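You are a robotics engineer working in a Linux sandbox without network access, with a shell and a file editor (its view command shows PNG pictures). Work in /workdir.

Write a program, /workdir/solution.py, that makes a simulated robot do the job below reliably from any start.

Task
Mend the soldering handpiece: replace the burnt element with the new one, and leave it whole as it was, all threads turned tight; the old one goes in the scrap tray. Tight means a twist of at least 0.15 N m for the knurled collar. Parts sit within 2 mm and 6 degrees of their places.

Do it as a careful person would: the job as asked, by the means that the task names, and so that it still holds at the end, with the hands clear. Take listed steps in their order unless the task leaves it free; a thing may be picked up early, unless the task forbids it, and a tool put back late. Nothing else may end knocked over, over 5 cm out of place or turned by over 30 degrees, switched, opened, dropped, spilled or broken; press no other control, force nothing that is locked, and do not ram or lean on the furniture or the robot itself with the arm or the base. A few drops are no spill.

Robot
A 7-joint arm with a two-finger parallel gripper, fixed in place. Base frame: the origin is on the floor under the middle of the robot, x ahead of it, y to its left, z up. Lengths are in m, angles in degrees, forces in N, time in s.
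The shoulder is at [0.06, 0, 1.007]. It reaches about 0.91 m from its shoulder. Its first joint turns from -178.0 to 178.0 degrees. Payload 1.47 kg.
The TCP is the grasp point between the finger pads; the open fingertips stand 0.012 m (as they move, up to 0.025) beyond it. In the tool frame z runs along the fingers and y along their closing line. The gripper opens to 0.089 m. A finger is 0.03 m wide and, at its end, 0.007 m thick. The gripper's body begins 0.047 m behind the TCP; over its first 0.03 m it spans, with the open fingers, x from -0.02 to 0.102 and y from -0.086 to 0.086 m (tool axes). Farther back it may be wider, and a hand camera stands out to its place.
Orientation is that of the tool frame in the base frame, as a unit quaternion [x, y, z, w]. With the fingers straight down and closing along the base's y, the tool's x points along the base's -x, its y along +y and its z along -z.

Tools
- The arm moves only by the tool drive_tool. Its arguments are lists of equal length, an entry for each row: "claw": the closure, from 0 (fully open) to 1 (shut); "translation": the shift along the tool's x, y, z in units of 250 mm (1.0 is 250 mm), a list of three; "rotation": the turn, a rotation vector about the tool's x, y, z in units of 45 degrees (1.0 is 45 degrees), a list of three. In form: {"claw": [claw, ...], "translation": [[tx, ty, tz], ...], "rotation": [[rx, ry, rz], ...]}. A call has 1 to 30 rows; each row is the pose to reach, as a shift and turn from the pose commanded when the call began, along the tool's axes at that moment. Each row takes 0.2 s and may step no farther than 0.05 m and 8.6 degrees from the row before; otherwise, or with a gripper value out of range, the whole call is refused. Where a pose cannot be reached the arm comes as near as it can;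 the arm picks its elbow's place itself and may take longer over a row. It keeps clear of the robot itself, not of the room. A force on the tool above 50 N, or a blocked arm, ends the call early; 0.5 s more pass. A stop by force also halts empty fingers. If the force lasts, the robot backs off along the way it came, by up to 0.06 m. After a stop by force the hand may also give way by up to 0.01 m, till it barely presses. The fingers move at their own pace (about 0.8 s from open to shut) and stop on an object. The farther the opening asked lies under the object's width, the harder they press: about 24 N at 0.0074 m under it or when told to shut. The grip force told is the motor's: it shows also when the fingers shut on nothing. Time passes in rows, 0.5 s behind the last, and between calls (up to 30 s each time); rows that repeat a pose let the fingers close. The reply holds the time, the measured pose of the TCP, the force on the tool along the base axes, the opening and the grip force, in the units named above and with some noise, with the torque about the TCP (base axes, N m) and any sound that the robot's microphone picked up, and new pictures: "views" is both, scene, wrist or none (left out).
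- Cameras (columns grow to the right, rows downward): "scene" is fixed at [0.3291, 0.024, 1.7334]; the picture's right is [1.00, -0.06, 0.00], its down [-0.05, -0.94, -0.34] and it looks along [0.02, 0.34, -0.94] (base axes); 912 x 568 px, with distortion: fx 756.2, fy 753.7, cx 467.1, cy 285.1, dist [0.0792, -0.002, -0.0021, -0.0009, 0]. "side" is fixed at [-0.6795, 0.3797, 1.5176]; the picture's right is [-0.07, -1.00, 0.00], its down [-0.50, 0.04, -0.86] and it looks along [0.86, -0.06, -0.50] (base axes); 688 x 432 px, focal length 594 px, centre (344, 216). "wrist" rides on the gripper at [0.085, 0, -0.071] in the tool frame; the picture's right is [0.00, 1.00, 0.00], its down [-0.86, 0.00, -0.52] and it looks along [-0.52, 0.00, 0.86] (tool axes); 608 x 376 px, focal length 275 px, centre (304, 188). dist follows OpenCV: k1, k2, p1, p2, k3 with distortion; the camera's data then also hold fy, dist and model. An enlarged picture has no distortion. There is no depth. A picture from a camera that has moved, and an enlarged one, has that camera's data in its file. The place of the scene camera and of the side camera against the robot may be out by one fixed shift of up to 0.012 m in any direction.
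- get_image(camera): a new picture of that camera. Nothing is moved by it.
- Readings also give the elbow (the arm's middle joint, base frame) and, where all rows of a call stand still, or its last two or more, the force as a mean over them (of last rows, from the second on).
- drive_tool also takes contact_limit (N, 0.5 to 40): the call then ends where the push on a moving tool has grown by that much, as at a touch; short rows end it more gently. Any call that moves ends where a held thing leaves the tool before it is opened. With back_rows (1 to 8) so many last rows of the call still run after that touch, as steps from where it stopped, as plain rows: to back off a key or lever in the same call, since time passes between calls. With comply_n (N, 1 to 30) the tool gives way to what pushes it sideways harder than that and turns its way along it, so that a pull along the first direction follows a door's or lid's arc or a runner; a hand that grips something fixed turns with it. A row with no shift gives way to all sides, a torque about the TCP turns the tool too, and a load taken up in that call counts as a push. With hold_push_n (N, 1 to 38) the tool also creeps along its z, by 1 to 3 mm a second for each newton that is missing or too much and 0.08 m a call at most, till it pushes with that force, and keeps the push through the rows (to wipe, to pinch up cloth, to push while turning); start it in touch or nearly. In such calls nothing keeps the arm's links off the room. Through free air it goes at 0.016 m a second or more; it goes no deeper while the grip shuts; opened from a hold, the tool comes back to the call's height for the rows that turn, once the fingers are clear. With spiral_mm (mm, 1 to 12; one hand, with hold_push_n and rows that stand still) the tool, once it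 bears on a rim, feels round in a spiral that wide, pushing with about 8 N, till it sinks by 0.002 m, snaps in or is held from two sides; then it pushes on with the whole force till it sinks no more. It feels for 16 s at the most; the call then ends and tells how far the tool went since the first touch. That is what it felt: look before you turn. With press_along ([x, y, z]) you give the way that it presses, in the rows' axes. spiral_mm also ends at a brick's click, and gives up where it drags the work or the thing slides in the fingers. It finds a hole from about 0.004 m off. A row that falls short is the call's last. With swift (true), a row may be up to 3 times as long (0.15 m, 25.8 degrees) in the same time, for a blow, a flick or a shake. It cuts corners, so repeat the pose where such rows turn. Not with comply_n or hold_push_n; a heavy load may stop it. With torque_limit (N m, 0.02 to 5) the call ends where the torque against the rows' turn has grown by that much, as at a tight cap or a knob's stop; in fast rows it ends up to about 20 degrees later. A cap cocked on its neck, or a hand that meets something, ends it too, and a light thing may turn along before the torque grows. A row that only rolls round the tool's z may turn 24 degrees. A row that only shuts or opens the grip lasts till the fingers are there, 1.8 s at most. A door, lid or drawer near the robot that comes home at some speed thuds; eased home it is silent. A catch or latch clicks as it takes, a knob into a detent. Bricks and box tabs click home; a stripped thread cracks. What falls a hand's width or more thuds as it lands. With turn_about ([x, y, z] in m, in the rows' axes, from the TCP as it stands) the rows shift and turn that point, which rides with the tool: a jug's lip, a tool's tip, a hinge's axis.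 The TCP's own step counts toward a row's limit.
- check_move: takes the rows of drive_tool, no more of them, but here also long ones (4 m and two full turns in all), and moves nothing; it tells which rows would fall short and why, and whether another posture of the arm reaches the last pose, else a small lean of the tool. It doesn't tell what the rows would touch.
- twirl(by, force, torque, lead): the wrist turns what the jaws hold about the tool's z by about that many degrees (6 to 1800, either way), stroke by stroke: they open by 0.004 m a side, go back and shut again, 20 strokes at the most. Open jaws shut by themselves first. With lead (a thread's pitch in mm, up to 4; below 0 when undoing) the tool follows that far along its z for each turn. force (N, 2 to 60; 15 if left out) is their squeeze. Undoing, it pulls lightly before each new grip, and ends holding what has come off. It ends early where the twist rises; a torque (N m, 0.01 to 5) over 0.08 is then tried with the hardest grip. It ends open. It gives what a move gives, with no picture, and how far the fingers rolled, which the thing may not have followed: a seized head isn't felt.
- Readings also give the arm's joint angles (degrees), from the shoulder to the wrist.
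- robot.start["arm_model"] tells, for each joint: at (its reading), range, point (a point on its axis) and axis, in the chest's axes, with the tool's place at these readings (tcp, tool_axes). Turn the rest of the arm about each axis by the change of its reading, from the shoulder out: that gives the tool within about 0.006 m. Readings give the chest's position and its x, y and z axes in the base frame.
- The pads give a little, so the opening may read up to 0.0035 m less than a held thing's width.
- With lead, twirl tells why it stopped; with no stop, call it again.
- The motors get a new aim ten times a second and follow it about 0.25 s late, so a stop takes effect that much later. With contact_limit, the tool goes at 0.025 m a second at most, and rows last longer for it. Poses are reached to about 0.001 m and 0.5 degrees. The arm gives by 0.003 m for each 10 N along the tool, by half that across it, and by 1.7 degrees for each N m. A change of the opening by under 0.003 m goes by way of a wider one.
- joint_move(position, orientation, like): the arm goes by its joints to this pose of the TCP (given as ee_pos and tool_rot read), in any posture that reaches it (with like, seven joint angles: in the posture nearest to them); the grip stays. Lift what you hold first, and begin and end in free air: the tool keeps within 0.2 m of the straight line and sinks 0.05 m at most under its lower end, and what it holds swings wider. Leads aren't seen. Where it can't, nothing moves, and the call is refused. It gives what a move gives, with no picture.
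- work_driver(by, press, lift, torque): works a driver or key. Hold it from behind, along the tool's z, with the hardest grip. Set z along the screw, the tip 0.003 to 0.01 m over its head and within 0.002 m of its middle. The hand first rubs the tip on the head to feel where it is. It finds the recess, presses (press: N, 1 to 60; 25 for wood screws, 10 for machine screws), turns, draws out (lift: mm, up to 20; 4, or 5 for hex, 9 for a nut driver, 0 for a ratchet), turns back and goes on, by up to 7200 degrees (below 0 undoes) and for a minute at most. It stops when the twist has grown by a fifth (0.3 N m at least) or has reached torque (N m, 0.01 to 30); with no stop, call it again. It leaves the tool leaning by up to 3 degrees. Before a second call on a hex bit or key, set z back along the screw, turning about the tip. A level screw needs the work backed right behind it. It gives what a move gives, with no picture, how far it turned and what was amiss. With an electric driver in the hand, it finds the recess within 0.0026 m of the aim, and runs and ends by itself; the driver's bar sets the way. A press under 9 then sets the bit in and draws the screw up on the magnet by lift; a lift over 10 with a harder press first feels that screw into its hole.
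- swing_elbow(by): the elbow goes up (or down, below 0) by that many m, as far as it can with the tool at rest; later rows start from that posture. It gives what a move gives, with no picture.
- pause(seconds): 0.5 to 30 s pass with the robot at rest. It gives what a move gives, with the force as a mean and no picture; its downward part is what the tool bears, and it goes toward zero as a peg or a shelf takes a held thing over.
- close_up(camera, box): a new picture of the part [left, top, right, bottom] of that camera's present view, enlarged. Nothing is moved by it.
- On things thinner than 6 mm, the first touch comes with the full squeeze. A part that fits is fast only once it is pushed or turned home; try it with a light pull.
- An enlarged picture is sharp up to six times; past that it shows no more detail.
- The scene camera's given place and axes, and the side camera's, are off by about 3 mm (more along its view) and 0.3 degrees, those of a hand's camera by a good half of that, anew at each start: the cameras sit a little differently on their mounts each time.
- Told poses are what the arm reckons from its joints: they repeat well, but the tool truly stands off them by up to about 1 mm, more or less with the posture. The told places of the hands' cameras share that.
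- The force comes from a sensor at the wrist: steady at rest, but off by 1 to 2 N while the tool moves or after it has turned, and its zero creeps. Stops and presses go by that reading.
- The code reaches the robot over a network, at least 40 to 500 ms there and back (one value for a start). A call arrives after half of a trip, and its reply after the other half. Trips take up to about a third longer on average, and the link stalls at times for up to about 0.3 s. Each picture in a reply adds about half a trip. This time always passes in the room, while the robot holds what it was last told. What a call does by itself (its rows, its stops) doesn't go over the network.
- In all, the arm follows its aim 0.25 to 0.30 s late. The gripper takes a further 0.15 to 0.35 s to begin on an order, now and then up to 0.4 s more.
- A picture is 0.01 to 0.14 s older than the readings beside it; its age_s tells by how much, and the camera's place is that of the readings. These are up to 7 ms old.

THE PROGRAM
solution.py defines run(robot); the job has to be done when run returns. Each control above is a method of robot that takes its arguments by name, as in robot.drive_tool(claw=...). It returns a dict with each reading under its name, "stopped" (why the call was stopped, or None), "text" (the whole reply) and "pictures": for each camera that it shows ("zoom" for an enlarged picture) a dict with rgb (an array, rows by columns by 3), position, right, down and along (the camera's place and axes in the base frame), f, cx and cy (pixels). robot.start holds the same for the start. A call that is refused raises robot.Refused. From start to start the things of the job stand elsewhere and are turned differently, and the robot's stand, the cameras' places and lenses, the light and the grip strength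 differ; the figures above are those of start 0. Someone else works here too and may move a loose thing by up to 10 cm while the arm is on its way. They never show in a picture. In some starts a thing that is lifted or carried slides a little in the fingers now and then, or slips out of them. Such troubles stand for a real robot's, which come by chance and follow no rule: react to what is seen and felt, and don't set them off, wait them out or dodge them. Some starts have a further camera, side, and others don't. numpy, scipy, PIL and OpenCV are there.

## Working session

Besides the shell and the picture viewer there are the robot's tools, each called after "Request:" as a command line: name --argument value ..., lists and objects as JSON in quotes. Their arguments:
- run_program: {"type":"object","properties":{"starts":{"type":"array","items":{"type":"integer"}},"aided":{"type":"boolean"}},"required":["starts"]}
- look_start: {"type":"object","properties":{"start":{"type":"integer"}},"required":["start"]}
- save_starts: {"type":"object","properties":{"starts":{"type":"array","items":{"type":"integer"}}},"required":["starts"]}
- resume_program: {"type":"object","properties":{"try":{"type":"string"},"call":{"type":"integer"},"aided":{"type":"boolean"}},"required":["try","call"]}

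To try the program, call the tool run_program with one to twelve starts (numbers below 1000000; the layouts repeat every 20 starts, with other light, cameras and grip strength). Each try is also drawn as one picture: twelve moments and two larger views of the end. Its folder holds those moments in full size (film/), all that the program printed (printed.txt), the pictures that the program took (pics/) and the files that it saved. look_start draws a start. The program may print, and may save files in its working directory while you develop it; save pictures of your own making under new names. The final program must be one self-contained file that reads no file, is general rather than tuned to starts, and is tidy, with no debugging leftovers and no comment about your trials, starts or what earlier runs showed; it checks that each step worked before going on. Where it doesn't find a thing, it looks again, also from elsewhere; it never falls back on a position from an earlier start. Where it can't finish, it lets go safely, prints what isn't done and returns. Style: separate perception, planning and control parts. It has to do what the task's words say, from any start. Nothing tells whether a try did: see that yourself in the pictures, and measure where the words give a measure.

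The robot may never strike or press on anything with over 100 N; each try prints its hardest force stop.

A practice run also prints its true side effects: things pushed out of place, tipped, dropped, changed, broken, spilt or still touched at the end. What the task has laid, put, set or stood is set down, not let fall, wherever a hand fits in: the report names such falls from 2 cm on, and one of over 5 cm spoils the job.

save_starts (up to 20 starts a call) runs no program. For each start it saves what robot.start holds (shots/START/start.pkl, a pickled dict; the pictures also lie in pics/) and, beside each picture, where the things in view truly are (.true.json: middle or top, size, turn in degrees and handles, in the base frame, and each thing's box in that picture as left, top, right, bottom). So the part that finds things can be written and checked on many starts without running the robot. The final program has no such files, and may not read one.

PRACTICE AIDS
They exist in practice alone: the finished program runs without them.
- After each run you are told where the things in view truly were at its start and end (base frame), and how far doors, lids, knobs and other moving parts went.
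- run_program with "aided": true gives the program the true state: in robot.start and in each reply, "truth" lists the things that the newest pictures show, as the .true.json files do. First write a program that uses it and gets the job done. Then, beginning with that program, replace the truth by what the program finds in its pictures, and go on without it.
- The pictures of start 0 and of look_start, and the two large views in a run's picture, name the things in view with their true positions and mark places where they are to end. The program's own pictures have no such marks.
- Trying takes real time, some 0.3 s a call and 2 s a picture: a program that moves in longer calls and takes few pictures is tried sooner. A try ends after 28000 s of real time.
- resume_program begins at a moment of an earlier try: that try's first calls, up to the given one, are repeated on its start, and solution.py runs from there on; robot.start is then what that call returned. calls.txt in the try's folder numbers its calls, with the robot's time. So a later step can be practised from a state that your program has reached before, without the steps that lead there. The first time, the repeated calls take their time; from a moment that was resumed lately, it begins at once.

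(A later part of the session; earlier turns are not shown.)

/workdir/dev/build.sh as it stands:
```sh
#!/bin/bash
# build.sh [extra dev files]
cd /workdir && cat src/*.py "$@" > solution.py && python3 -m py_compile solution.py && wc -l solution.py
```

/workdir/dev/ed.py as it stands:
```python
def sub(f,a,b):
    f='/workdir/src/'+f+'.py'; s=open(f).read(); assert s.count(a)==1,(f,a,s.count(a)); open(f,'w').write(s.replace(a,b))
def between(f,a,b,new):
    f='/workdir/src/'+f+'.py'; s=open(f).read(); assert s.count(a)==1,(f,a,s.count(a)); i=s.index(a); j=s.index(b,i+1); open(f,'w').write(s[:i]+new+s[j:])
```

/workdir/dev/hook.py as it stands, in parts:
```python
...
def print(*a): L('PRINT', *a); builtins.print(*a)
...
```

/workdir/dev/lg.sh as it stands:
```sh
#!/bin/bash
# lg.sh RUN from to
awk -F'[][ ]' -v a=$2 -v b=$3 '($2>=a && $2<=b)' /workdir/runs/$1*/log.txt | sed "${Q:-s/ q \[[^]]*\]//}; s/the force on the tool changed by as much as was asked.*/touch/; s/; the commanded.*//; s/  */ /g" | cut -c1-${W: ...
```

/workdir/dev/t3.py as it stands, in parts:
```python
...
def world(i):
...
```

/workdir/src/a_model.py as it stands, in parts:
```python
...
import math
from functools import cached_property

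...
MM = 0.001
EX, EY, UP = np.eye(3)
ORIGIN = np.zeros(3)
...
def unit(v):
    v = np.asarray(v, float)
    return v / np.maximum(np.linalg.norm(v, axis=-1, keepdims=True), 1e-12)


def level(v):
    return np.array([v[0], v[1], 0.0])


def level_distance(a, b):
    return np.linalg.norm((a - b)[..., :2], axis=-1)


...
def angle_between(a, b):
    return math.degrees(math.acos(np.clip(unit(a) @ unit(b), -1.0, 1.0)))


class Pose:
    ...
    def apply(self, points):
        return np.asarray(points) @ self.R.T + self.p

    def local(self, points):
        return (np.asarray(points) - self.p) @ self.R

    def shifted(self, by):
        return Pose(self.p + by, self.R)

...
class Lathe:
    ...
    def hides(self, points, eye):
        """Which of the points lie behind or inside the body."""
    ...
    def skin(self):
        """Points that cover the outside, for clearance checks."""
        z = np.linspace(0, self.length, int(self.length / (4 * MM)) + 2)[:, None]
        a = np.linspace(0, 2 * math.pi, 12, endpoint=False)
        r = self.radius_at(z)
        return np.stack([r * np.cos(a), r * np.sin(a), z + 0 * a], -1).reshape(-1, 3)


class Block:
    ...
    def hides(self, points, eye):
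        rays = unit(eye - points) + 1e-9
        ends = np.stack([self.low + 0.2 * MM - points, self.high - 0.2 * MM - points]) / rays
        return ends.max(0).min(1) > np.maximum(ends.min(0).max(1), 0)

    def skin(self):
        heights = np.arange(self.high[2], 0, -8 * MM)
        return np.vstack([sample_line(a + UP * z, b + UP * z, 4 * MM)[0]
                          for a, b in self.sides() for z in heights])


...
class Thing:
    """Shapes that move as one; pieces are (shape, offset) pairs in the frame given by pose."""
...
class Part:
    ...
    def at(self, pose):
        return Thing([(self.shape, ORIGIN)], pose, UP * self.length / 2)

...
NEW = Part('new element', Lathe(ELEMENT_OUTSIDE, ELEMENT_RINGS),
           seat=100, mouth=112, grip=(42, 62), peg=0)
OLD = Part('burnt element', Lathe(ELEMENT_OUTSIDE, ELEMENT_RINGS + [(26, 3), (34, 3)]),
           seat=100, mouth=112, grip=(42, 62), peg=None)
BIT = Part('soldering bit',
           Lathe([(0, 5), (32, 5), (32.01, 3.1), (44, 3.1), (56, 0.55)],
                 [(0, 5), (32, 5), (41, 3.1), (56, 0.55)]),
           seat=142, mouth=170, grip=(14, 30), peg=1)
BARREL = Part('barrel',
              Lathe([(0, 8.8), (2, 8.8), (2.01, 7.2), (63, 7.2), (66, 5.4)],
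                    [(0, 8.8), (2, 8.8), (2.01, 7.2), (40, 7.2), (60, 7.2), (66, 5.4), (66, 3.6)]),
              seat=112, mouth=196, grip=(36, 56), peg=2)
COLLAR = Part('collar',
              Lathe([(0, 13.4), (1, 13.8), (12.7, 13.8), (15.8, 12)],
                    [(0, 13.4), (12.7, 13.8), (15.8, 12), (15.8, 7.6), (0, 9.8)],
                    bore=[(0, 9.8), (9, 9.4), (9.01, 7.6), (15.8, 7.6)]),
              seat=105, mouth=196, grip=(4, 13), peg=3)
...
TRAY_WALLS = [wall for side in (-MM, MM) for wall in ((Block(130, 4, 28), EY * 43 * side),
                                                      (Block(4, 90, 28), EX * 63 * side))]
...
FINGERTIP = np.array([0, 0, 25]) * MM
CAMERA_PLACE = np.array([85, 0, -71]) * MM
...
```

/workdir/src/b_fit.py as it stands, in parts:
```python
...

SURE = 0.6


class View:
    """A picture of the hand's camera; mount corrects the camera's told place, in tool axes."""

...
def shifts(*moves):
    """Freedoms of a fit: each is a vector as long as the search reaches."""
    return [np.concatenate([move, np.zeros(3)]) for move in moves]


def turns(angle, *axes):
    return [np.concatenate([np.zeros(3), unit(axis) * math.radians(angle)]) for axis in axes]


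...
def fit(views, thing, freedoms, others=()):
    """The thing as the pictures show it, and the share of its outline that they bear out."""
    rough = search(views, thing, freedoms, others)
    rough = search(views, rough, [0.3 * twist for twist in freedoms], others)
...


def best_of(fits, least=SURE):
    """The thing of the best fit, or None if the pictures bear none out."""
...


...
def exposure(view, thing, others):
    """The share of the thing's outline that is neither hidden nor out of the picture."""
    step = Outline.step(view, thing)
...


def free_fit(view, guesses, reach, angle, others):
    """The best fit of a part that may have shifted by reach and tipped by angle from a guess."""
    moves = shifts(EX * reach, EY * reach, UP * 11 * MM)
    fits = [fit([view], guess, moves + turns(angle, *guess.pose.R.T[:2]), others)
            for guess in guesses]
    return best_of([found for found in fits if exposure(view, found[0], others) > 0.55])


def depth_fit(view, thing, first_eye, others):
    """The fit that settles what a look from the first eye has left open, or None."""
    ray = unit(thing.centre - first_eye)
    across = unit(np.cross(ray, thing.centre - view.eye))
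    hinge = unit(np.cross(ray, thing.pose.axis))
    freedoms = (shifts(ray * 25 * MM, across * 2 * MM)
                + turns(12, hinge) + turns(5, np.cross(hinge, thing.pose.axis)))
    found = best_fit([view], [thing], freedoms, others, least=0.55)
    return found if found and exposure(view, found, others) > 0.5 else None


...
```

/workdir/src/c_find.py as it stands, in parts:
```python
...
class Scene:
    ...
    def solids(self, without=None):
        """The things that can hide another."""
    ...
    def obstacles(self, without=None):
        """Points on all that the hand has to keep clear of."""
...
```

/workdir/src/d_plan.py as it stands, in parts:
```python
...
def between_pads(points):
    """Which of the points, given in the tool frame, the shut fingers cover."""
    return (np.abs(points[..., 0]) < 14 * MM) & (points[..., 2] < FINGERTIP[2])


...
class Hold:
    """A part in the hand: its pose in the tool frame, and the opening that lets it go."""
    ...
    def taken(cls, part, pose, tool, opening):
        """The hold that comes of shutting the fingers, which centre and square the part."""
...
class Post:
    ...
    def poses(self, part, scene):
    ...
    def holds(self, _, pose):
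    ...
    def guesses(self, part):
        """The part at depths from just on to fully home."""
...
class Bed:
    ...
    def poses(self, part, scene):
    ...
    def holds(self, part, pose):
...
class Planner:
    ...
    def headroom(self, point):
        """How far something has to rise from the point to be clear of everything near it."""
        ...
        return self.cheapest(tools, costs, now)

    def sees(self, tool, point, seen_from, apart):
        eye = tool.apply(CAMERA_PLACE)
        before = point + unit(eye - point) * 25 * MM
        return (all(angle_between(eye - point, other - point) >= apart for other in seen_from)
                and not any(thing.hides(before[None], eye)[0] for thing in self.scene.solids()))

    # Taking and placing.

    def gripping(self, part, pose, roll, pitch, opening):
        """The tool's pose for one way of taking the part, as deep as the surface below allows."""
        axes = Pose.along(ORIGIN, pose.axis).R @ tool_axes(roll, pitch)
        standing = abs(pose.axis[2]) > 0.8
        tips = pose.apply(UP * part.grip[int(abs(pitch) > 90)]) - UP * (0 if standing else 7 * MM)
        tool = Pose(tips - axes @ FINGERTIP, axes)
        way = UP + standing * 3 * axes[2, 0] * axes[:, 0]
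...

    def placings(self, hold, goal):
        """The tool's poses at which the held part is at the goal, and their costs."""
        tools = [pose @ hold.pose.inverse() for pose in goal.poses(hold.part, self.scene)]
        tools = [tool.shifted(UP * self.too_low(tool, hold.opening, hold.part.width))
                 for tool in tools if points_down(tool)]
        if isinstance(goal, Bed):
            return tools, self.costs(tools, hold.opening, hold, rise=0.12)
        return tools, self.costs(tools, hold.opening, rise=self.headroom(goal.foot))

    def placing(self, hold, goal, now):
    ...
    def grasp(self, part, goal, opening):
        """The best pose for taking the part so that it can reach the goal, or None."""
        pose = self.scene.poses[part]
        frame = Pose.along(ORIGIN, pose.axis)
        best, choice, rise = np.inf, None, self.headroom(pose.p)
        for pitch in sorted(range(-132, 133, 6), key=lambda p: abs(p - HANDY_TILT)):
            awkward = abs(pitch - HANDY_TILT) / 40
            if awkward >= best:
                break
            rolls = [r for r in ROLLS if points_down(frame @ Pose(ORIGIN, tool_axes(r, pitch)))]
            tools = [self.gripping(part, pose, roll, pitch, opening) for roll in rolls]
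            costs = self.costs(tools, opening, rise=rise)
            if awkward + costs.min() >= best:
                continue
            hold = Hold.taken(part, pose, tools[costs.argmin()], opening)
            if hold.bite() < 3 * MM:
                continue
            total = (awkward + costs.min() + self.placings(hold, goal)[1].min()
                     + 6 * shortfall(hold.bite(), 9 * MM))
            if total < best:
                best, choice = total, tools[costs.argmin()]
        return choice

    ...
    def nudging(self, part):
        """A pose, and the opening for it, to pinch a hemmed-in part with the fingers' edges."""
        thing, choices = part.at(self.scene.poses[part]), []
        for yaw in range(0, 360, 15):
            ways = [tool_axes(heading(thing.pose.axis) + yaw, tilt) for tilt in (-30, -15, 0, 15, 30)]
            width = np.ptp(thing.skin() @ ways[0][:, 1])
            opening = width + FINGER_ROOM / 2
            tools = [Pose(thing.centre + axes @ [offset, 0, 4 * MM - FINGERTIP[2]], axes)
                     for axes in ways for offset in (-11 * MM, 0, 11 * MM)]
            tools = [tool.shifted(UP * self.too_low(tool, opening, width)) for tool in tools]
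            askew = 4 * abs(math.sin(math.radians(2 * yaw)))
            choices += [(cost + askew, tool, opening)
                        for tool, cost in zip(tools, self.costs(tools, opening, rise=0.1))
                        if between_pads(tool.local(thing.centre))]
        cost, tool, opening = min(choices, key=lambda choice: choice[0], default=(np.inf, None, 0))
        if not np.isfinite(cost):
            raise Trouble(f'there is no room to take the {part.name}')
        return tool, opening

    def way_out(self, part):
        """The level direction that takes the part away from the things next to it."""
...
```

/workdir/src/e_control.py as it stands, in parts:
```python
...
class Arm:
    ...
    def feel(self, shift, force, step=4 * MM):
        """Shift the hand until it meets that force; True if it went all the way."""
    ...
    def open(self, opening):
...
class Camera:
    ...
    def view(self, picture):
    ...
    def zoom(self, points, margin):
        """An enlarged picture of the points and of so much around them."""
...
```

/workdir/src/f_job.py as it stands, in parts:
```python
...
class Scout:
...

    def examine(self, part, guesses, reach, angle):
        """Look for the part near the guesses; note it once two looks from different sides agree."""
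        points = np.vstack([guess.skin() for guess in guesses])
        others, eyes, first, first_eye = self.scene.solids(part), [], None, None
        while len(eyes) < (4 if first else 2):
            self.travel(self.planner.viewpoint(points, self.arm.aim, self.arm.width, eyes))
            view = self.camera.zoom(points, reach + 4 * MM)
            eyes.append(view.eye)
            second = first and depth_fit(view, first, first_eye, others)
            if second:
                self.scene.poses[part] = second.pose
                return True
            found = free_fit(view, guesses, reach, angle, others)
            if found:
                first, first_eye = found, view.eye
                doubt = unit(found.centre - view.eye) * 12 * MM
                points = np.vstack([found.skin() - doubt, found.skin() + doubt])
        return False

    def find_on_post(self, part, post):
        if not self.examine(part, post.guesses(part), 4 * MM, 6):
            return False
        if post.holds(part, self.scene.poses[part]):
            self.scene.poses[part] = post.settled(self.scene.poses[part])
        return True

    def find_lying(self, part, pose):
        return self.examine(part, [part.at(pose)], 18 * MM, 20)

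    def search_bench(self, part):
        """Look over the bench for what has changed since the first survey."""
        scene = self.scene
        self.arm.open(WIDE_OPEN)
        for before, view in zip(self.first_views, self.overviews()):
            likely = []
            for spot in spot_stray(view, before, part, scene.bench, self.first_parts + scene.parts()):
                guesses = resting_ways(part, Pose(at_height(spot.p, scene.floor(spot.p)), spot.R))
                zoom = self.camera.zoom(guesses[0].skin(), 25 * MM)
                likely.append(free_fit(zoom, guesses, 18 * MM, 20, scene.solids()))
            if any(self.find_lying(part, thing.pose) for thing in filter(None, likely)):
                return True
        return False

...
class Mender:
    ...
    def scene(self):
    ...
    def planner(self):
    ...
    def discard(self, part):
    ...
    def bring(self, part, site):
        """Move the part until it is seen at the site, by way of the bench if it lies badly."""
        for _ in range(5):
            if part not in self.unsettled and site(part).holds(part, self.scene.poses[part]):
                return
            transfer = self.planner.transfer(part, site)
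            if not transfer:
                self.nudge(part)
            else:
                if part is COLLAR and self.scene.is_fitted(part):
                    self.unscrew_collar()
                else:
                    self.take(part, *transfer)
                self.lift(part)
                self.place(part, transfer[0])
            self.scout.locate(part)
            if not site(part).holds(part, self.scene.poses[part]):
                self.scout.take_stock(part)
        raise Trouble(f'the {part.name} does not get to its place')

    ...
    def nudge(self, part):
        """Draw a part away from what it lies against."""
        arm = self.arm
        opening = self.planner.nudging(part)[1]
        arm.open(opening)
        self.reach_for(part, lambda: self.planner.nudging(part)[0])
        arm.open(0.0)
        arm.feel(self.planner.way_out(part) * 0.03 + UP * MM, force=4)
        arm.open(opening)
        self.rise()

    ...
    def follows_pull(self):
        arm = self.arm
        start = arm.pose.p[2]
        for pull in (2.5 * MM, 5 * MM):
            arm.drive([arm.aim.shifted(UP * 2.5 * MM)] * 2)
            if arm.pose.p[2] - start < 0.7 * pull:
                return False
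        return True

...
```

```bash
cd /workdir && python3 - <<'E'
exec(open('dev/ed.py').read())
between('b_fit','def free_fit(view, guesses, reach, angle, others):','def depth_fit(','''def free_fit(view, guesses, doubt, others):
    """The best fit of a part that is within the doubt of one of the guesses, or None."""
    moves = shifts(EX * doubt.aside, EY * doubt.aside, UP * doubt.up)
    fits = [fit([view], guess, moves + turns(doubt.tipped, *guess.pose.R.T[:2]), others)
            for guess in guesses]
    return best_of([found for found in fits if exposure(view, found[0], others) > 0.55])


''')
sub('b_fit','''SURE = 0.6
''','''SURE = 0.6
Doubt = namedtuple('Doubt', 'aside up tipped')
ON_POST = Doubt(aside=4 * MM, up=11 * MM, tipped=6)
LYING = Doubt(aside=18 * MM, up=2 * MM, tipped=20)
''')
sub('a_model','from functools import','from collections import namedtuple\nfrom functools import')
sub('f_job','def examine(self, part, guesses, reach, angle):','def examine(self, part, guesses, doubt):')
sub('f_job','self.camera.zoom(points, reach + 4 * MM)','self.camera.zoom(points, doubt.aside + 4 * MM)')
sub('f_job','free_fit(view, guesses, reach, angle, others)','free_fit(view, guesses, doubt, others)')
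sub('f_job','''                doubt = unit(found.centre - view.eye) * 12 * MM
                points = np.vstack([found.skin() - doubt, found.skin() + doubt])''','''                depth = unit(found.centre - view.eye) * 12 * MM
                points = np.vstack([found.skin() - depth, found.skin() + depth])''')
sub('f_job','post.guesses(part), 4 * MM, 6)','post.guesses(part), ON_POST)')
sub('f_job','[part.at(pose)], 18 * MM, 20)','[part.at(pose)], LYING)')
sub('f_job','free_fit(zoom, guesses, 18 * MM, 20, scene.solids())','free_fit(zoom, guesses, LYING, scene.solids())')

between('d_plan','    def sees(self, tool, point, seen_from, apart):','    # Taking and placing.','''    def sees(self, tool, point, seen_from, apart):
        eye = tool.apply(CAMERA_PLACE)
        before = point + unit(eye - point) * 25 * MM
        walls = self.scene.tray and Thing(TRAY_WALLS, self.scene.tray.pose)
        return (all(angle_between(eye - point, other - point) >= apart for other in seen_from)
                and not (walls and walls.hides(point[None], eye)[0])
                and not any(thing.hides(before[None], eye)[0] for thing in self.scene.solids()))

''')
sub('d_plan','''    def placings(self, hold, goal):''','''    def pinches_more(self, part, tool, opening):
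        """Whether the fingers would shut on something beside the part."""
        points = self.scene.obstacles(without=part)
        beside = level_distance(self.scene.poses[part].local(points), ORIGIN) > part.radius
        points = tool.local(points[beside])
        return (between_pads(points) & (np.abs(points[:, 1]) < opening / 2)).any()

    def taking_costs(self, part, tools, opening):
        costs = self.costs(tools, opening, rise=self.headroom(self.scene.poses[part].p))
        costs[[k for k, tool in enumerate(tools) if self.pinches_more(part, tool, opening)]] = np.inf
        return costs

    def placings(self, hold, goal):''')
between('d_plan','    def pinches_more(self, part, tool, opening):','    def placings(self, hold, goal):','''    def taking_costs(self, part, tools, opening):
        """The costs of the poses, ruling out those that would pinch something beside the part."""
        pose, others = self.scene.poses[part], self.scene.obstacles(without=part)
        beside = others[level_distance(pose.local(others), ORIGIN) > part.radius]
        costs = self.costs(tools, opening, rise=self.headroom(pose.p))
        for k, tool in enumerate(tools):
            points = tool.local(beside)
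            if (between_pads(points) & (np.abs(points[:, 1]) < opening / 2)).any():
                costs[k] = np.inf
        return costs

''')
sub('d_plan','''    return (np.abs(points[..., 0]) < 14 * MM) & (points[..., 2] < FINGERTIP[2])''','''    return (np.abs(points[..., 0]) < 14 * MM) & (np.abs(points[..., 2]) < FINGERTIP[2])''')
sub('d_plan','best, choice, rise = np.inf, None, self.headroom(pose.p)','best, choice = np.inf, None')
sub('d_plan','costs = self.costs(tools, opening, rise=rise)','costs = self.taking_costs(part, tools, opening)')
sub('d_plan','zip(tools, self.costs(tools, opening, rise=0.1))','zip(tools, self.taking_costs(part, tools, opening))')
between('f_job','''            if part not in self.unsettled and site(part).holds''','''            if not transfer:
                self.nudge''','''            there = site(part).holds(part, self.scene.poses[part])
            wanted = part in self.unsettled or not there
            self.unsettled.discard(part)
            transfer = wanted and self.planner.transfer(part, site)
            if there and not transfer:
                return
''')
sub('f_job','''        arm.feel(self.planner.way_out(part) * 0.03 + UP * MM, force=4)
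''','''        start = arm.pose.p
        arm.feel(self.planner.way_out(part) * 0.03 + UP * MM, force=4)
        self.scene.poses[part] = self.scene.poses[part].shifted(level(arm.pose.p - start))
''')
E
cat > dev/u13.py <<'E'
__name__='x'
exec(open('/workdir/dev/t3.py').read())
from multiprocessing import Pool
def job(i):
    K,sc,P=world(i); out=[str(i)]; sc.clutter=np.zeros((1,3))
    for part,site in ((COLLAR,P.peg),(BARREL,P.peg),(BIT,P.peg),(OLD,P.scrap),(NEW,P.seat),(BIT,P.seat),(BARREL,P.seat),(COLLAR,P.seat)):
        tr=P.transfer(part,site)
        if not tr or tr[0]!=site: out.append(part.name+' INDIRECT'); break
        tool=P.grasp(part,site(part),tr[1]); hold=Hold.taken(part,sc.poses[part],tool,tr[1]); c0=P.taking_costs(part,[tool],tr[1])[0]; del sc.poses[part]
        c=P.placings(hold,site(part))[1].min(); pl=P.placing(hold,site(part),tool); sc.poses[part]=pl@hold.pose
        out.append('%s %.0f %.1f/%.1f'%(part.name[-3:],angle_between(tool.axis,-UP),c0,c))
    return ' | '.join(out)
for i in range(int(sys.argv[1]),20,2): print(job(i),flush=True)
E
python3 dev/u13.py 0 > /tmp/a & python3 dev/u13.py 1 > /tmp/b; wait; cat /tmp/a /tmp/b
```

```text
0 | lar 36 0.9/2.2 | rel 12 0.1/0.0 | bit 0 0.0/0.0 | ent 54 2.3/3.8 | ent 12 0.1/0.0 | bit 12 0.1/0.0 | rel 12 0.0/0.1 | lar 30 1.0/1.5
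2 | lar 36 1.0/2.2 | rel 12 0.1/0.0 | bit 6 0.0/0.2 | ent 60 3.0/4.4 | ent 12 0.0/0.0 | bit 12 0.0/0.0 | rel 12 0.0/0.1 | lar 30 1.0/1.6
4 | lar 36 0.8/2.2 | rel 12 0.1/0.0 | bit 0 0.0/0.0 | ent 54 2.3/3.8 | ent 12 0.0/0.0 | bit 12 0.0/0.0 | rel 12 0.0/0.1 | lar 30 1.0/1.4
6 | lar 36 1.3/2.5 | rel 12 0.1/0.0 | bit 6 0.0/0.2 | ent 54 2.1/4.0 | ent 12 0.0/0.0 | bit 12 0.0/0.0 | rel 12 0.0/0.1 | lar 30 1.2/1.9
8 | lar 36 0.9/2.1 | rel 12 0.1/0.0 | bit 0 0.0/0.0 | ent 54 2.2/3.1 | ent 12 0.1/0.0 | bit 12 0.1/0.0 | rel 12 0.0/0.1 | lar 30 1.0/1.5
10 | lar 36 0.8/2.1 | rel 12 0.1/0.1 | bit 0 0.0/0.0 | ent 54 2.4/3.2 | ent 0 0.2/0.0 | bit 6 0.1/0.0 | rel 12 0.1/0.1 | lar 30 0.9/1.4
12 | lar 36 1.4/2.5 | rel 12 0.1/0.0 | bit 6 0.0/0.2 | ent 60 2.9/3.6 | ent 12 0.0/0.0 | bit 12 0.0/0.0 | rel 12 0.0/0.1 | lar 30 1.2/1.9
14 | lar 36 1.0/2.3 | rel 12 0.1/0.0 | bit 0 0.0/0.0 | ent 54 2.2/3.1 | ent 12 0.0/0.0 | bit 12 0.0/0.0 | rel 12 0.0/0.1 | lar 30 1.1/1.6
16 | lar 36 1.0/2.2 | rel 12 0.1/0.0 | bit 0 0.0/0.0 | ent 54 2.2/3.3 | ent 12 0.0/0.0 | bit 12 0.0/0.0 | rel 12 0.0/0.1 | lar 30 1.0/1.5
18 | lar 36 0.9/2.2 | rel 12 0.1/0.0 | bit 0 0.0/0.0 | ent 54 2.2/3.2 | ent 12 0.1/0.0 | bit 12 0.1/0.0 | rel 12 0.0/0.1 | lar 30 1.0/1.5
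1 | lar 36 0.9/2.2 | rel 12 0.1/0.0 | bit 0 0.0/0.0 | ent 54 2.2/3.4 | ent 12 0.1/0.0 | bit 12 0.1/0.0 | rel 12 0.0/0.1 | lar 30 1.0/1.5
3 | lar 36 1.3/2.5 | rel 12 0.2/0.0 | bit 6 0.4/0.2 | ent 60 2.6/3.3 | ent 12 0.0/0.0 | bit 12 0.0/0.0 | rel 12 0.0/0.2 | lar 30 1.1/1.9
5 | lar 36 1.0/2.2 | rel 12 0.1/0.0 | bit 0 0.0/0.0 | ent 54 2.2/4.4 | ent 12 0.1/0.0 | bit 12 0.1/0.0 | rel 12 0.0/0.1 | lar 30 1.0/1.6
7 | lar 36 0.9/2.2 | rel 12 0.1/0.0 | bit 0 0.0/0.0 | ent 54 2.2/3.4 | ent 12 0.1/0.0 | bit 12 0.1/0.0 | rel 12 0.0/0.1 | lar 30 1.0/1.5
9 | lar 36 0.9/2.1 | rel 12 0.1/0.1 | bit 0 0.0/0.0 | ent 54 2.3/3.5 | ent 6 0.1/0.0 | bit 6 0.0/0.0 | rel 12 0.1/0.1 | lar 30 0.9/1.5
11 | lar 36 0.9/2.2 | rel 12 0.1/0.0 | bit 0 0.0/0.0 | ent 54 2.2/3.1 | ent 12 0.1/0.0 | bit 12 0.1/0.0 | rel 12 0.0/0.1 | lar 30 1.0/1.5
13 | lar 36 0.9/2.2 | rel 12 0.1/0.0 | bit 0 0.0/0.0 | ent 54 2.2/4.3 | ent 12 0.1/0.0 | bit 12 0.1/0.0 | rel 12 0.0/0.1 | lar 30 1.0/1.5
15 | lar 36 1.0/2.3 | rel 12 0.1/0.0 | bit 6 0.0/0.2 | ent 54 2.1/3.8 | ent 12 0.0/0.0 | bit 12 0.0/0.0 | rel 12 0.0/0.1 | lar 30 1.2/1.9
17 | lar 36 0.9/2.1 | rel 12 0.1/0.0 | bit 0 0.0/0.0 | ent 54 2.3/3.3 | ent 12 0.1/0.0 | bit 12 0.1/0.0 | rel 12 0.0/0.1 | lar 30 0.9/1.5
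19 | lar 36 0.8/2.1 | rel 12 0.1/0.0 | bit 0 0.0/0.0 | ent 54 2.3/3.6 | ent 12 0.1/0.0 | bit 12 0.1/0.0 | rel 12 0.0/0.1 | lar 30 0.9/1.4
```

```bash
cd /workdir && bash dev/build.sh dev/hook.py; df -h /workdir | tail -1
```

```text
2102 solution.py
/dev/vda        252G  3.9G   78G   5% /
```

Request:
run_program --starts '[20,21,22,38,43,47,50,59]' --aided true

```text
start 20: the program ran to its end; ended at 1204 s after 503 calls; force stops 0; side effects: none; picture: runs/021_start20/film.png
truly, at the start (base frame, m): copper soldering bit middle [0.428, 0.371, 0.91], turned -45.0 degrees; steel barrel middle [0.428, 0.371, 0.885], turned -45.0 degrees; new element middle [0.232, 0.402, 0.787], turned -52.0 degrees; knurled collar middle [0.428, 0.371, 0.853], turned -45.0 degrees; scrap top [0.523, 0.28, 0.744], turned -14.0 degrees; black peg rest middle [0.295, 0.451, 0.756], turned -52.0 degrees
truly, at the end (base frame, m): copper soldering bit middle [0.428, 0.371, 0.91], turned -38.0 degrees; steel barrel middle [0.428, 0.371, 0.885], turned -44.0 degrees; new element middle [0.428, 0.371, 0.875], turned -71.0 degrees; knurled collar middle [0.428, 0.371, 0.853], turned 165.0 degrees; burnt element middle [0.52, 0.278, 0.748], turned 177.0 degrees; scrap top [0.523, 0.28, 0.744], turned -14.0 degrees; scrap tray middle [0.523, 0.28, 0.754], turned -14.0 degrees; leaflet middle [0.636, 0.479, 0.873], turned -46.0 degrees; repaired tuner middle [0.72, 0.164, 0.749], turned -50.0 degrees; remote control middle [0.608, 0.049, 0.748], turned -41.0 degrees; black peg rest middle [0.295, 0.451, 0.756], turned -52.0 degrees; white return box inner wall middle [0.732, 0.031, 0.741], turned to -0.0 degrees (shut 90.0, open 0.0)
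truly, parts that move: white return box inner wall turns from 90 (shut) to 0 (open) degrees: -0 at the start, -0 to -0 on the way, -0 at the end; white return box wall top turns from 90 (shut) to 0 (open) degrees: -0 at the start, -0 to -0 on the way, -0 at the end; white return box front wall turns from 90 (shut) to 0 (open) degrees: -0 at the start, -0 to -0 on the way, -0 at the end; white return box left front ear turns from 90 (shut) to 0 (open) degrees: -0 at the start, -0 to -0 on the way, -0 at the end; white return box right front ear turns from 90 (shut) to 0 (open) degrees: -0 at the start, -0 to -0 on the way, -0 at the end
Trouble: the collar has left the fingers.
The handpiece is mended.

start 21: the program ran to its end; ended at 1043 s after 459 calls; force stops 0; side effects: none; picture: runs/021_start21/film.png
truly, at the start (base frame, m): copper soldering bit middle [0.428, 0.442, 0.91], turned -45.0 degrees; steel barrel middle [0.428, 0.442, 0.885], turned -45.0 degrees; new element middle [0.239, 0.453, 0.787], turned -53.0 degrees; knurled collar middle [0.428, 0.442, 0.853], turned -45.0 degrees; scrap top [0.462, 0.295, 0.744], turned -46.0 degrees; black peg rest middle [0.303, 0.501, 0.756], turned -53.0 degrees
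truly, at the end (base frame, m): copper soldering bit middle [0.428, 0.442, 0.91], turned 47.0 degrees; steel barrel middle [0.428, 0.442, 0.885], turned -47.0 degrees; new element middle [0.428, 0.442, 0.875], turned -73.0 degrees; knurled collar middle [0.428, 0.442, 0.853], turned -40.0 degrees; burnt element middle [0.469, 0.293, 0.748], turned -28.0 degrees; scrap top [0.462, 0.295, 0.744], turned -46.0 degrees; scrap tray middle [0.462, 0.295, 0.754], turned -46.0 degrees; remote control middle [0.608, 0.12, 0.748], turned -41.0 degrees; repaired tuner middle [0.72, 0.234, 0.749], turned -50.0 degrees; leaflet middle [0.636, 0.564, 0.873], turned -54.0 degrees; black peg rest middle [0.302, 0.502, 0.756], turned -53.0 degrees; white return box inner wall middle [0.732, 0.102, 0.741], turned to -0.0 degrees (shut 90.0, open 0.0)
truly, parts that move: white return box inner wall turns from 90 (shut) to 0 (open) degrees: -0 at the start, -0 to -0 on the way, -0 at the end; white return box wall top turns from 90 (shut) to 0 (open) degrees: -0 at the start, -0 to -0 on the way, -0 at the end; white return box front wall turns from 90 (shut) to 0 (open) degrees: -0 at the start, -0 to -0 on the way, -0 at the end; white return box right front ear turns from 90 (shut) to 0 (open) degrees: -0 at the start, -0 to -0 on the way, -0 at the end; white return box left front ear turns from 90 (shut) to 0 (open) degrees: -0 at the start, -0 to -0 on the way, -0 at the end
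The handpiece is mended.

start 22: the program ran to its end; ended at 997 s after 401 calls; force stops 0; side effects: none; picture: runs/021_start22/film.png
truly, at the start (base frame, m): copper soldering bit middle [0.463, 0.477, 0.91], turned -45.0 degrees; steel barrel middle [0.463, 0.477, 0.885], turned -45.0 degrees; new element middle [0.241, 0.473, 0.787], turned -59.0 degrees; knurled collar middle [0.463, 0.477, 0.853], turned -45.0 degrees; scrap top [0.494, 0.376, 0.744], turned -47.0 degrees
truly, at the end (base frame, m): copper soldering bit middle [0.463, 0.477, 0.91], turned -28.0 degrees; steel barrel middle [0.463, 0.478, 0.885], turned -64.0 degrees; new element middle [0.463, 0.477, 0.875], turned -79.0 degrees; knurled collar middle [0.463, 0.477, 0.853], turned -97.0 degrees; burnt element middle [0.494, 0.378, 0.748], turned 70.0 degrees; scrap top [0.494, 0.376, 0.744], turned -47.0 degrees; scrap tray middle [0.494, 0.376, 0.754], turned -47.0 degrees; leaflet middle [0.662, 0.588, 0.873], turned -46.0 degrees; remote control middle [0.643, 0.156, 0.748], turned -41.0 degrees; repaired tuner middle [0.755, 0.27, 0.749], turned -50.0 degrees; black peg rest middle [0.31, 0.515, 0.756], turned -59.0 degrees; white return box inner wall middle [0.768, 0.137, 0.741], turned to -0.0 degrees (shut 90.0, open 0.0)
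truly, parts that move: white return box inner wall turns from 90 (shut) to 0 (open) degrees: -0 at the start, -0 to -0 on the way, -0 at the end; white return box wall top turns from 90 (shut) to 0 (open) degrees: -0 at the start, -0 to -0 on the way, -0 at the end; white return box front wall turns from 90 (shut) to 0 (open) degrees: -0 at the start, -0 to -0 on the way, -0 at the end; white return box right front ear turns from 90 (shut) to 0 (open) degrees: -0 at the start, -0 to -0 on the way, -0 at the end; white return box left front ear turns from 90 (shut) to 0 (open) degrees: -0 at the start, -0 to -0 on the way, -0 at the end
The handpiece is mended.

start 38: the program ran to its end; ended at 965 s after 459 calls; force stops 0; side effects: none; picture: runs/021_start38/film.png
truly, at the start (base frame, m): copper soldering bit middle [0.322, 0.477, 0.91], turned -45.0 degrees; steel barrel middle [0.322, 0.477, 0.885], turned -45.0 degrees; new element middle [0.146, 0.478, 0.787], turned -41.0 degrees; knurled collar middle [0.322, 0.477, 0.853], turned -45.0 degrees; scrap top [0.343, 0.333, 0.744], turned -45.0 degrees
truly, at the end (base frame, m): copper soldering bit middle [0.321, 0.478, 0.91], turned -55.0 degrees; steel barrel middle [0.322, 0.478, 0.885], turned -57.0 degrees; new element middle [0.322, 0.477, 0.875], turned -61.0 degrees; knurled collar middle [0.322, 0.477, 0.853], turned -56.0 degrees; burnt element middle [0.336, 0.331, 0.748], turned -54.0 degrees; scrap top [0.343, 0.333, 0.744], turned -45.0 degrees; scrap tray middle [0.343, 0.333, 0.754], turned -45.0 degrees; remote control middle [0.502, 0.156, 0.748], turned -41.0 degrees; black peg rest middle [0.198, 0.539, 0.756], turned -41.0 degrees; repaired tuner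 middle [0.614, 0.27, 0.749], turned -50.0 degrees; leaflet middle [0.554, 0.597, 0.873], turned -42.0 degrees
truly, parts that move: white return box inner wall turns from 90 (shut) to 0 (open) degrees: -0 at the start, -0 to -0 on the way, -0 at the end; white return box wall top turns from 90 (shut) to 0 (open) degrees: -0 at the start, -0 to -0 on the way, -0 at the end; white return box front wall turns from 90 (shut) to 0 (open) degrees: -0 at the start, -0 to -0 on the way, -0 at the end; white return box left front ear turns from 90 (shut) to 0 (open) degrees: -0 at the start, -0 to -0 on the way, -0 at the end; white return box right front ear turns from 90 (shut) to 0 (open) degrees: -0 at the start, -0 to -0 on the way, -0 at the end
The handpiece is mended.

start 43: the program ran to its end; ended at 1181 s after 489 calls; force stops 0; side effects: none; picture: runs/021_start43/film.png
truly, at the start (base frame, m): copper soldering bit middle [0.463, 0.548, 0.91], turned -45.0 degrees; steel barrel middle [0.463, 0.548, 0.885], turned -45.0 degrees; new element middle [0.347, 0.479, 0.787], turned -11.0 degrees; knurled collar middle [0.463, 0.548, 0.853], turned -45.0 degrees; scrap top [0.567, 0.481, 0.744], turned -55.0 degrees
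truly, at the end (base frame, m): copper soldering bit middle [0.463, 0.548, 0.91], turned -16.0 degrees; steel barrel middle [0.463, 0.548, 0.885], turned -45.0 degrees; new element middle [0.463, 0.548, 0.875], turned -21.0 degrees; knurled collar middle [0.463, 0.548, 0.853], turned -99.0 degrees; burnt element middle [0.565, 0.48, 0.748], turned 107.0 degrees; scrap top [0.567, 0.481, 0.744], turned -55.0 degrees; scrap tray middle [0.567, 0.481, 0.754], turned -55.0 degrees; leaflet middle [0.628, 0.725, 0.873], turned -46.0 degrees; remote control middle [0.643, 0.226, 0.748], turned -41.0 degrees; black peg rest middle [0.361, 0.559, 0.756], turned -11.0 degrees; white return box inner wall middle [0.768, 0.208, 0.741], turned to -0.0 degrees (shut 90.0, open 0.0); white return box wall top middle [0.789, 0.187, 0.741], turned to -0.0 degrees (shut 90.0, open 0.0)
truly, parts that move: white return box inner wall turns from 90 (shut) to 0 (open) degrees: -0 at the start, -0 to -0 on the way, -0 at the end; white return box wall top turns from 90 (shut) to 0 (open) degrees: -0 at the start, -0 to -0 on the way, -0 at the end; white return box front wall turns from 90 (shut) to 0 (open) degrees: -0 at the start, -0 to -0 on the way, -0 at the end; white return box left front ear turns from 90 (shut) to 0 (open) degrees: -0 at the start, -0 to -0 on the way, -0 at the end; white return box right front ear turns from 90 (shut) to 0 (open) degrees: -0 at the start, -0 to -0 on the way, -0 at the end
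Trouble: the collar has left the fingers.
The handpiece is mended.

start 47: the program ran to its end; ended at 1127 s after 495 calls; force stops 0; side effects: none; picture: runs/021_start47/film.png
truly, at the start (base frame, m): copper soldering bit middle [0.428, 0.442, 0.91], turned -45.0 degrees; steel barrel middle [0.428, 0.442, 0.885], turned -45.0 degrees; new element middle [0.243, 0.434, 0.787], turned -29.0 degrees; knurled collar middle [0.428, 0.442, 0.853], turned -45.0 degrees; scrap top [0.541, 0.306, 0.744], turned -115.0 degrees; remote control middle [0.608, 0.12, 0.748], turned -41.0 degrees
truly, at the end (base frame, m): copper soldering bit middle [0.428, 0.442, 0.91], turned 21.0 degrees; steel barrel middle [0.428, 0.442, 0.885], turned -48.0 degrees; new element middle [0.428, 0.442, 0.875], turned -39.0 degrees; knurled collar middle [0.428, 0.442, 0.853], turned -36.0 degrees; burnt element middle [0.541, 0.306, 0.748], turned 42.0 degrees; scrap top [0.541, 0.306, 0.744], turned -115.0 degrees; scrap tray middle [0.541, 0.306, 0.754], turned -115.0 degrees; repaired tuner middle [0.72, 0.234, 0.749], turned -50.0 degrees; remote control middle [0.608, 0.12, 0.748], turned -41.0 degrees; leaflet middle [0.622, 0.576, 0.873], turned -47.0 degrees; white return box inner wall middle [0.732, 0.102, 0.741], turned to -0.0 degrees (shut 90.0, open 0.0); white return box wall top middle [0.753, 0.081, 0.741], turned to -0.0 degrees (shut 90.0, open 0.0); white return box front wall middle [0.774, 0.06, 0.741], turned to -0.0 degrees (shut 90.0, open 0.0); black peg rest middle [0.281, 0.505, 0.756], turned -29.0 degrees
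truly, parts that move: white return box inner wall turns from 90 (shut) to 0 (open) degrees: -0 at the start, -0 to -0 on the way, -0 at the end; white return box wall top turns from 90 (shut) to 0 (open) degrees: -0 at the start, -0 to -0 on the way, -0 at the end; white return box front wall turns from 90 (shut) to 0 (open) degrees: -0 at the start, -0 to -0 on the way, -0 at the end; white return box left front ear turns from 90 (shut) to 0 (open) degrees: -0 at the start, -0 to -0 on the way, -0 at the end; white return box right front ear turns from 90 (shut) to 0 (open) degrees: -0 at the start, -0 to -0 on the way, -0 at the end
The handpiece is mended.

start 50: the program ran to its end; ended at 1051 s after 482 calls; force stops 0; side effects: none; picture: runs/021_start50/film.png
truly, at the start (base frame, m): copper soldering bit middle [0.357, 0.371, 0.91], turned -45.0 degrees; steel barrel middle [0.357, 0.371, 0.885], turned -45.0 degrees; new element middle [0.194, 0.336, 0.787], turned -20.0 degrees; knurled collar middle [0.357, 0.371, 0.853], turned -45.0 degrees; scrap top [0.406, 0.247, 0.744], turned -44.0 degrees; scrap tray middle [0.406, 0.247, 0.754], turned -44.0 degrees; leaflet middle [0.542, 0.539, 0.873], turned -41.0 degrees; black peg rest middle [0.221, 0.411, 0.756], turned -20.0 degrees
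truly, at the end (base frame, m): copper soldering bit middle [0.357, 0.371, 0.91], turned 54.0 degrees; steel barrel middle [0.357, 0.371, 0.885], turned -47.0 degrees; new element middle [0.357, 0.371, 0.875], turned -41.0 degrees; knurled collar middle [0.357, 0.371, 0.853], turned 57.0 degrees; burnt element middle [0.403, 0.248, 0.748], turned -45.0 degrees; scrap top [0.406, 0.247, 0.744], turned -44.0 degrees; scrap tray middle [0.406, 0.247, 0.754], turned -44.0 degrees; remote control middle [0.537, 0.049, 0.748], turned -41.0 degrees; repaired tuner middle [0.649, 0.164, 0.749], turned -50.0 degrees; leaflet middle [0.542, 0.539, 0.873], turned -41.0 degrees; black peg rest middle [0.221, 0.411, 0.756], turned -20.0 degrees
truly, parts that move: white return box inner wall turns from 90 (shut) to 0 (open) degrees: -0 at the start, -0 to -0 on the way, -0 at the end; white return box wall top turns from 90 (shut) to 0 (open) degrees: -0 at the start, -0 to -0 on the way, -0 at the end; white return box front wall turns from 90 (shut) to 0 (open) degrees: -0 at the start, -0 to -0 on the way, -0 at the end; white return box right front ear turns from 90 (shut) to 0 (open) degrees: -0 at the start, -0 to -0 on the way, -0 at the end; white return box left front ear turns from 90 (shut) to 0 (open) degrees: -0 at the start, -0 to -0 on the way, -0 at the end
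The handpiece is mended.

start 59: the program ran to its end; ended at 1004 s after 460 calls; force stops 0; side effects: none; picture: runs/021_start59/film.png
truly, at the start (base frame, m): copper soldering bit middle [0.286, 0.442, 0.91], turned -45.0 degrees; steel barrel middle [0.286, 0.442, 0.885], turned -45.0 degrees; new element middle [0.044, 0.461, 0.787], turned -56.0 degrees; knurled collar middle [0.286, 0.442, 0.853], turned -45.0 degrees; scrap top [0.178, 0.359, 0.744], turned 155.0 degrees; remote control middle [0.467, 0.12, 0.748], turned -41.0 degrees; repaired tuner middle [0.579, 0.234, 0.749], turned -50.0 degrees; scrap tray middle [0.178, 0.359, 0.754], turned 155.0 degrees
truly, at the end (base frame, m): steel barrel middle [0.286, 0.442, 0.885], turned -52.0 degrees; new element middle [0.286, 0.442, 0.875], turned -86.0 degrees; knurled collar middle [0.286, 0.442, 0.853], turned -28.0 degrees; burnt element middle [0.175, 0.356, 0.748], turned 168.0 degrees; scrap top [0.178, 0.359, 0.744], turned 155.0 degrees; scrap tray middle [0.178, 0.359, 0.754], turned 155.0 degrees; black peg rest middle [0.111, 0.506, 0.756], turned -56.0 degrees; leaflet middle [0.468, 0.625, 0.873], turned -45.0 degrees
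truly, parts that move: white return box inner wall turns from 90 (shut) to 0 (open) degrees: -0 at the start, -0 to -0 on the way, -0 at the end; white return box wall top turns from 90 (shut) to 0 (open) degrees: -0 at the start, -0 to -0 on the way, -0 at the end; white return box front wall turns from 90 (shut) to 0 (open) degrees: -0 at the start, -0 to -0 on the way, -0 at the end; white return box left front ear turns from 90 (shut) to 0 (open) degrees: -0 at the start, -0 to -0 on the way, -0 at the end
The handpiece is mended.
```

```bash
cd /workdir; python3 dev/dig.py 021 | grep -v 'scrap: $' | sed -E 's/( t-?0?\.[0-9]+)+(( t-?0?\.[0-9]+){3})/ ..\2/' | grep -E 'start|!!|SPIRAL|SPARE|SHORT|crack|SCREW|RESURVEY' | cut -c1-190; python3 -c "
from PIL import Image
im=Image.open('runs/021_start59/film.png'); print(im.size); w,h=im.size; im.crop((0,int(h*0.55),w,h)).resize((1200,int(h*.45*1200/w))).save('m.png')"
```

```text
021_start20 s26 s81 m92 m88 m78 m95 m79 m92 m88 m78 m95 m79 J f94 d97 
  !! @131 Trouble: the collar has left the fingers. FREE_HAND@131 RESURVEY@133 f54 f52 J f13 f14 SEARCH_BENCH@153 f82 f79 f33 f73 d79 
  @359 collar seat: P89 H85 H88 S75 f77 d71 SCREW_COLLAR@383 .. t.35 t.34 t.00 f91 d69 RESURVEY@487 f87 d84 
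  !! @501 The handpiece is mended. FREE_HAND@501 1204s cpu116
021_start21 s83 m94 m91 m83 m92 m83 m94 m92 m83 m92 m84 J f96 d97 
  @324 collar seat: P84 H83 H85 S85 f81 d76 SCREW_COLLAR@348 .. t.30 t.31 t-0.03 f95 d73 RESURVEY@443 f90 d90 
  !! @457 The handpiece is mended. FREE_HAND@457 1043s cpu88
021_start22 s26 s80 m91 m88 m81 m92 m85 m91 m88 m81 m92 m85 f96 d97 
  @205 new element seat: P92 H92 H93 S74 SPIRAL@225 <snap> f96 d96 PUSH_HOME@231 
  @291 collar seat: P83 H83 H84 S86 f75 d68 SCREW_COLLAR@315 J .. t.36 t.42 t-0.01 f92 d67 RESURVEY@385 f92 d91 
  !! @399 The handpiece is mended. FREE_HAND@399 997s cpu94
021_start38 s83 m95 m90 m85 m90 m87 m95 m90 m85 m90 m87 J f97 d97 
  @305 collar seat: P90 H83 H86 S82 SPIRAL@324 f79 d81 SCREW_COLLAR@330 J .. t.16 t.13 t-0.01 f92 J d72 RESURVEY@443 f89 d89 
  !! @457 The handpiece is mended. FREE_HAND@457 965s cpu89
021_start43 s31 s85 m93 m86 m82 m94 m86 m93 m86 m82 m94 m86 f96 d98 
  !! @296 Trouble: the collar has left the fingers. FREE_HAND@296 RESURVEY@298 f56 f28 f99 d88 
  @317 collar seat: P100 H92 H96 S82 f90 d76 SCREW_COLLAR@342 .. t.36 t.30 t.01 f93 J d65 RESURVEY@473 f90 d84 
  !! @487 The handpiece is mended. FREE_HAND@487 1181s cpu115
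021_start47 s27 s84 m93 m90 m81 m94 m80 m93 m90 m81 m94 m80 J f95 d98 
  @328 collar seat: P83 H83 H85 S82 f77 d72 SCREW_COLLAR@352 J .. t.32 t.44 t-0.02 f93 d63 RESURVEY@479 f93 d89 
  !! @493 The handpiece is mended. FREE_HAND@493 1127s cpu93
021_start50 s72 m92 m92 m83 m91 m83 m92 m92 m83 m91 m83 J f94 d97 
  @34 collar peg: J H90 SHORT@127 J H99 G85 f89 d86 
  @180 soldering bit peg: P99 H86 H93 G96 SPIRAL@201 f95 d96 
  @313 collar seat: P91 H83 H90 S81 SPIRAL@332 f77 d85 SCREW_COLLAR@338 .. t.15 t.17 t-0.07 f93 d70 RESURVEY@462 J J f88 d86 
  !! @480 The handpiece is mended. FREE_HAND@480 1051s cpu85
021_start59 s81 m95 m86 m82 m92 m85 m95 m86 m82 m92 m85 J f96 d98 
  @303 collar seat: P89 H87 H89 S82 f70 d80 SCREW_COLLAR@326 .. t.36 t.36 t-0.00 f91 J d76 RESURVEY@444 f88 d87 
  !! @458 The handpiece is mended. FREE_HAND@458 1004s cpu87
(1280, 1000)
```

View /workdir/m.png

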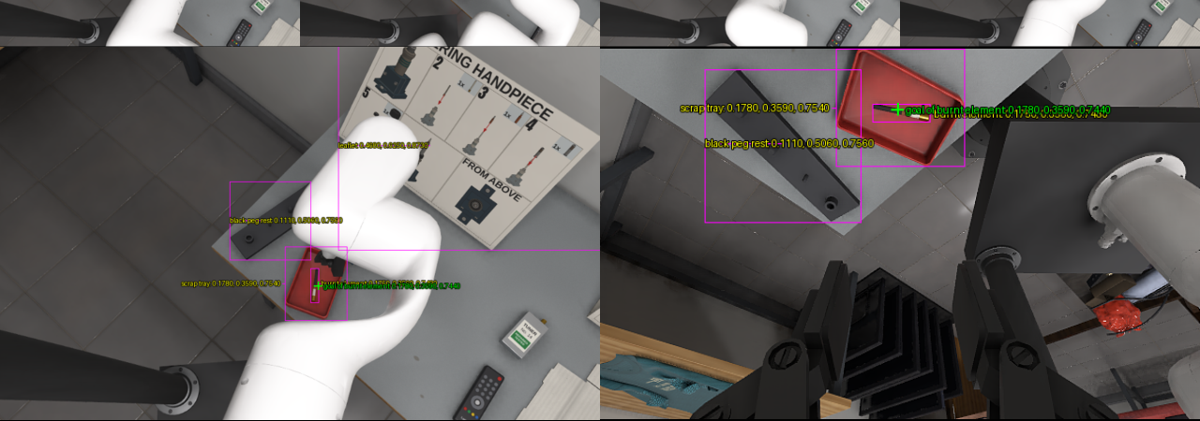

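```bash
cd /workdir && python3 dev/dig.py 021_start38 | grep SCREW | cut -c60-; python3 dev/dig.py 021_start50 | grep SCREW | cut -c60-; W=170 bash dev/lg.sh 021_start20 124 131 | grep -v FIT;  W=170 bash dev/lg.sh 021_start43 291 296 | grep -v FIT; Q='s/x^//' W=300 bash dev/lg.sh 021_start50 125 130 | grep -v FIT
```

```text
W_COLLAR@330 J t.01 t-0.01 t.02 t-0.01 t.04 t-0.00 t-0.01 t-0.00 t.03 t-0.03 t-0.00 t-0.00 t.17 t.21 t.11 t.15 t.12 t.06 t.07 t.15 t.17 t.19 t.29 t.27 t.33 t.24 t.26 t.27 t.29 t.27 t.16 t.13 t-0.01 f92 J d72 RESURVEY@443 f89 d89 
W_COLLAR@338 t.02 t.01 t.04 t.01 t.05 t.04 t.05 t.03 t.01 t.02 t.03 t.02 t.00 t.02 t.03 t.04 t.01 t.05 t.05 t-0.02 t.01 t-0.00 t.03 t.36 t.27 t.25 t.17 t.16 t.04 t.20 t.19 t.32 t.42 t.28 t.38 t.28 t.35 t.31 t.26 t.19 t.13 t.15 t.17 t-0.07 f93 d70 RESURVEY@462 J J f88 d86 
[124 318s] follows_pull<unscrew_collar 2 tip [426.9 371.8 858.1] F [0.0, -0.3, -0.1] Mz 0.01 w 0.028 
[125 319s] follows_pull<unscrew_collar 2 tip [427.3 371.6 860.3] F [0.0, -0.2, -0.4] Mz -0.01 w 0.028 
[125 319s] >> lift collar
[126 321s] lift<bring 7 tip [427.4 371.5 884.1] F [-0.1, -0.3, 0.2] Mz 0.02 w 0.028 
[127 323s] lift<bring 7 tip [427.4 371.5 911.3] F [0.1, -0.1, 0.0] Mz 0.02 w 0.028 
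[128 325s] lift<bring 7 tip [427.1 371.7 938.4] F [0.0, 0.0, -0.2] Mz 0.0 w 0.028 
[129 327s] lift<bring 7 tip [426.6 371.3 965.5] F [0.0, 0.0, 0.0] Mz 0.0 w 0.028 
[129 327s] >> place collar peg
[131 333s] travel<approach 22 tip [357.3 502.8 958.8] F [-0.4, 1.2, 1.2] Mz -0.07 w 0.0 stopped in row 15: the held thing left the tool
[131 333s] PRINT Trouble: the collar has left the fingers.
[131 333s] >> free_hand
[291 704s] feel<approach 1 tip [382.5 636.7 866.2] F [0.0, -0.4, -0.2] Mz 0.04 w 0.0411 
[293 706s] go<reach_down 3 tip [379.3 636.3 867. ] F [-0.3, -0.2, 0.2] Mz 0.01 w 0.0411 
[294 712s] feel<reach_down 27 tip [380. 636.1 762.4] F [-0.1, -0.1, -0.1] Mz 0.02 w 0.0411 
[295 714s] open<grip 2 tip [380.2 636.3 762.8] F [-0.2, -0.7, 0.2] Mz 0.06 w 0.0269 
[295 714s] >> lift collar
[296 716s] lift<bring 7 tip [379.7 636.7 784.9] F [-0.3, 0.5, 0.2] Mz -0.05 w 0.0 
[296 716s] PRINT Trouble: the collar has left the fingers.
[296 716s] >> free_hand
[125 306s] lift<bring 7 tip [357.1 371.1 966.4] F [-0.5, 0.4, 0.2] Mz 0.03 w 0.0281 q [ 170 -49 -103 84 -16 98 -113] 
[125 306s] >> place collar peg
[127 310s] go<regroup 11 tip [ 357.4 368.9 1078.3] F [-0.4, 0.2, -0.3] Mz 0.01 w 0.0281 q [ 175 -57 -85 64 -25 117 -100] out of reach, approached as far as the arm can: row 10 (row 10: joint 1 at its end (1 is at the shoulder); short by 0.009 m and 1.0 degrees)
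[128 314s] jump<jump 0 tip [ 357.6 369.5 1083.4] F [-0.3, 0.1, 0.1] Mz 0.01 w 0.0281 q [ 37 26 2 62 23 118 -135] 
[129 318s] travel<approach 19 tip [247.4 486.4 857.6] F [-0.6, -0.2, 0.1] Mz -0.03 w 0.0281 q [ 48 27 8 99 29 72 -128] 
```

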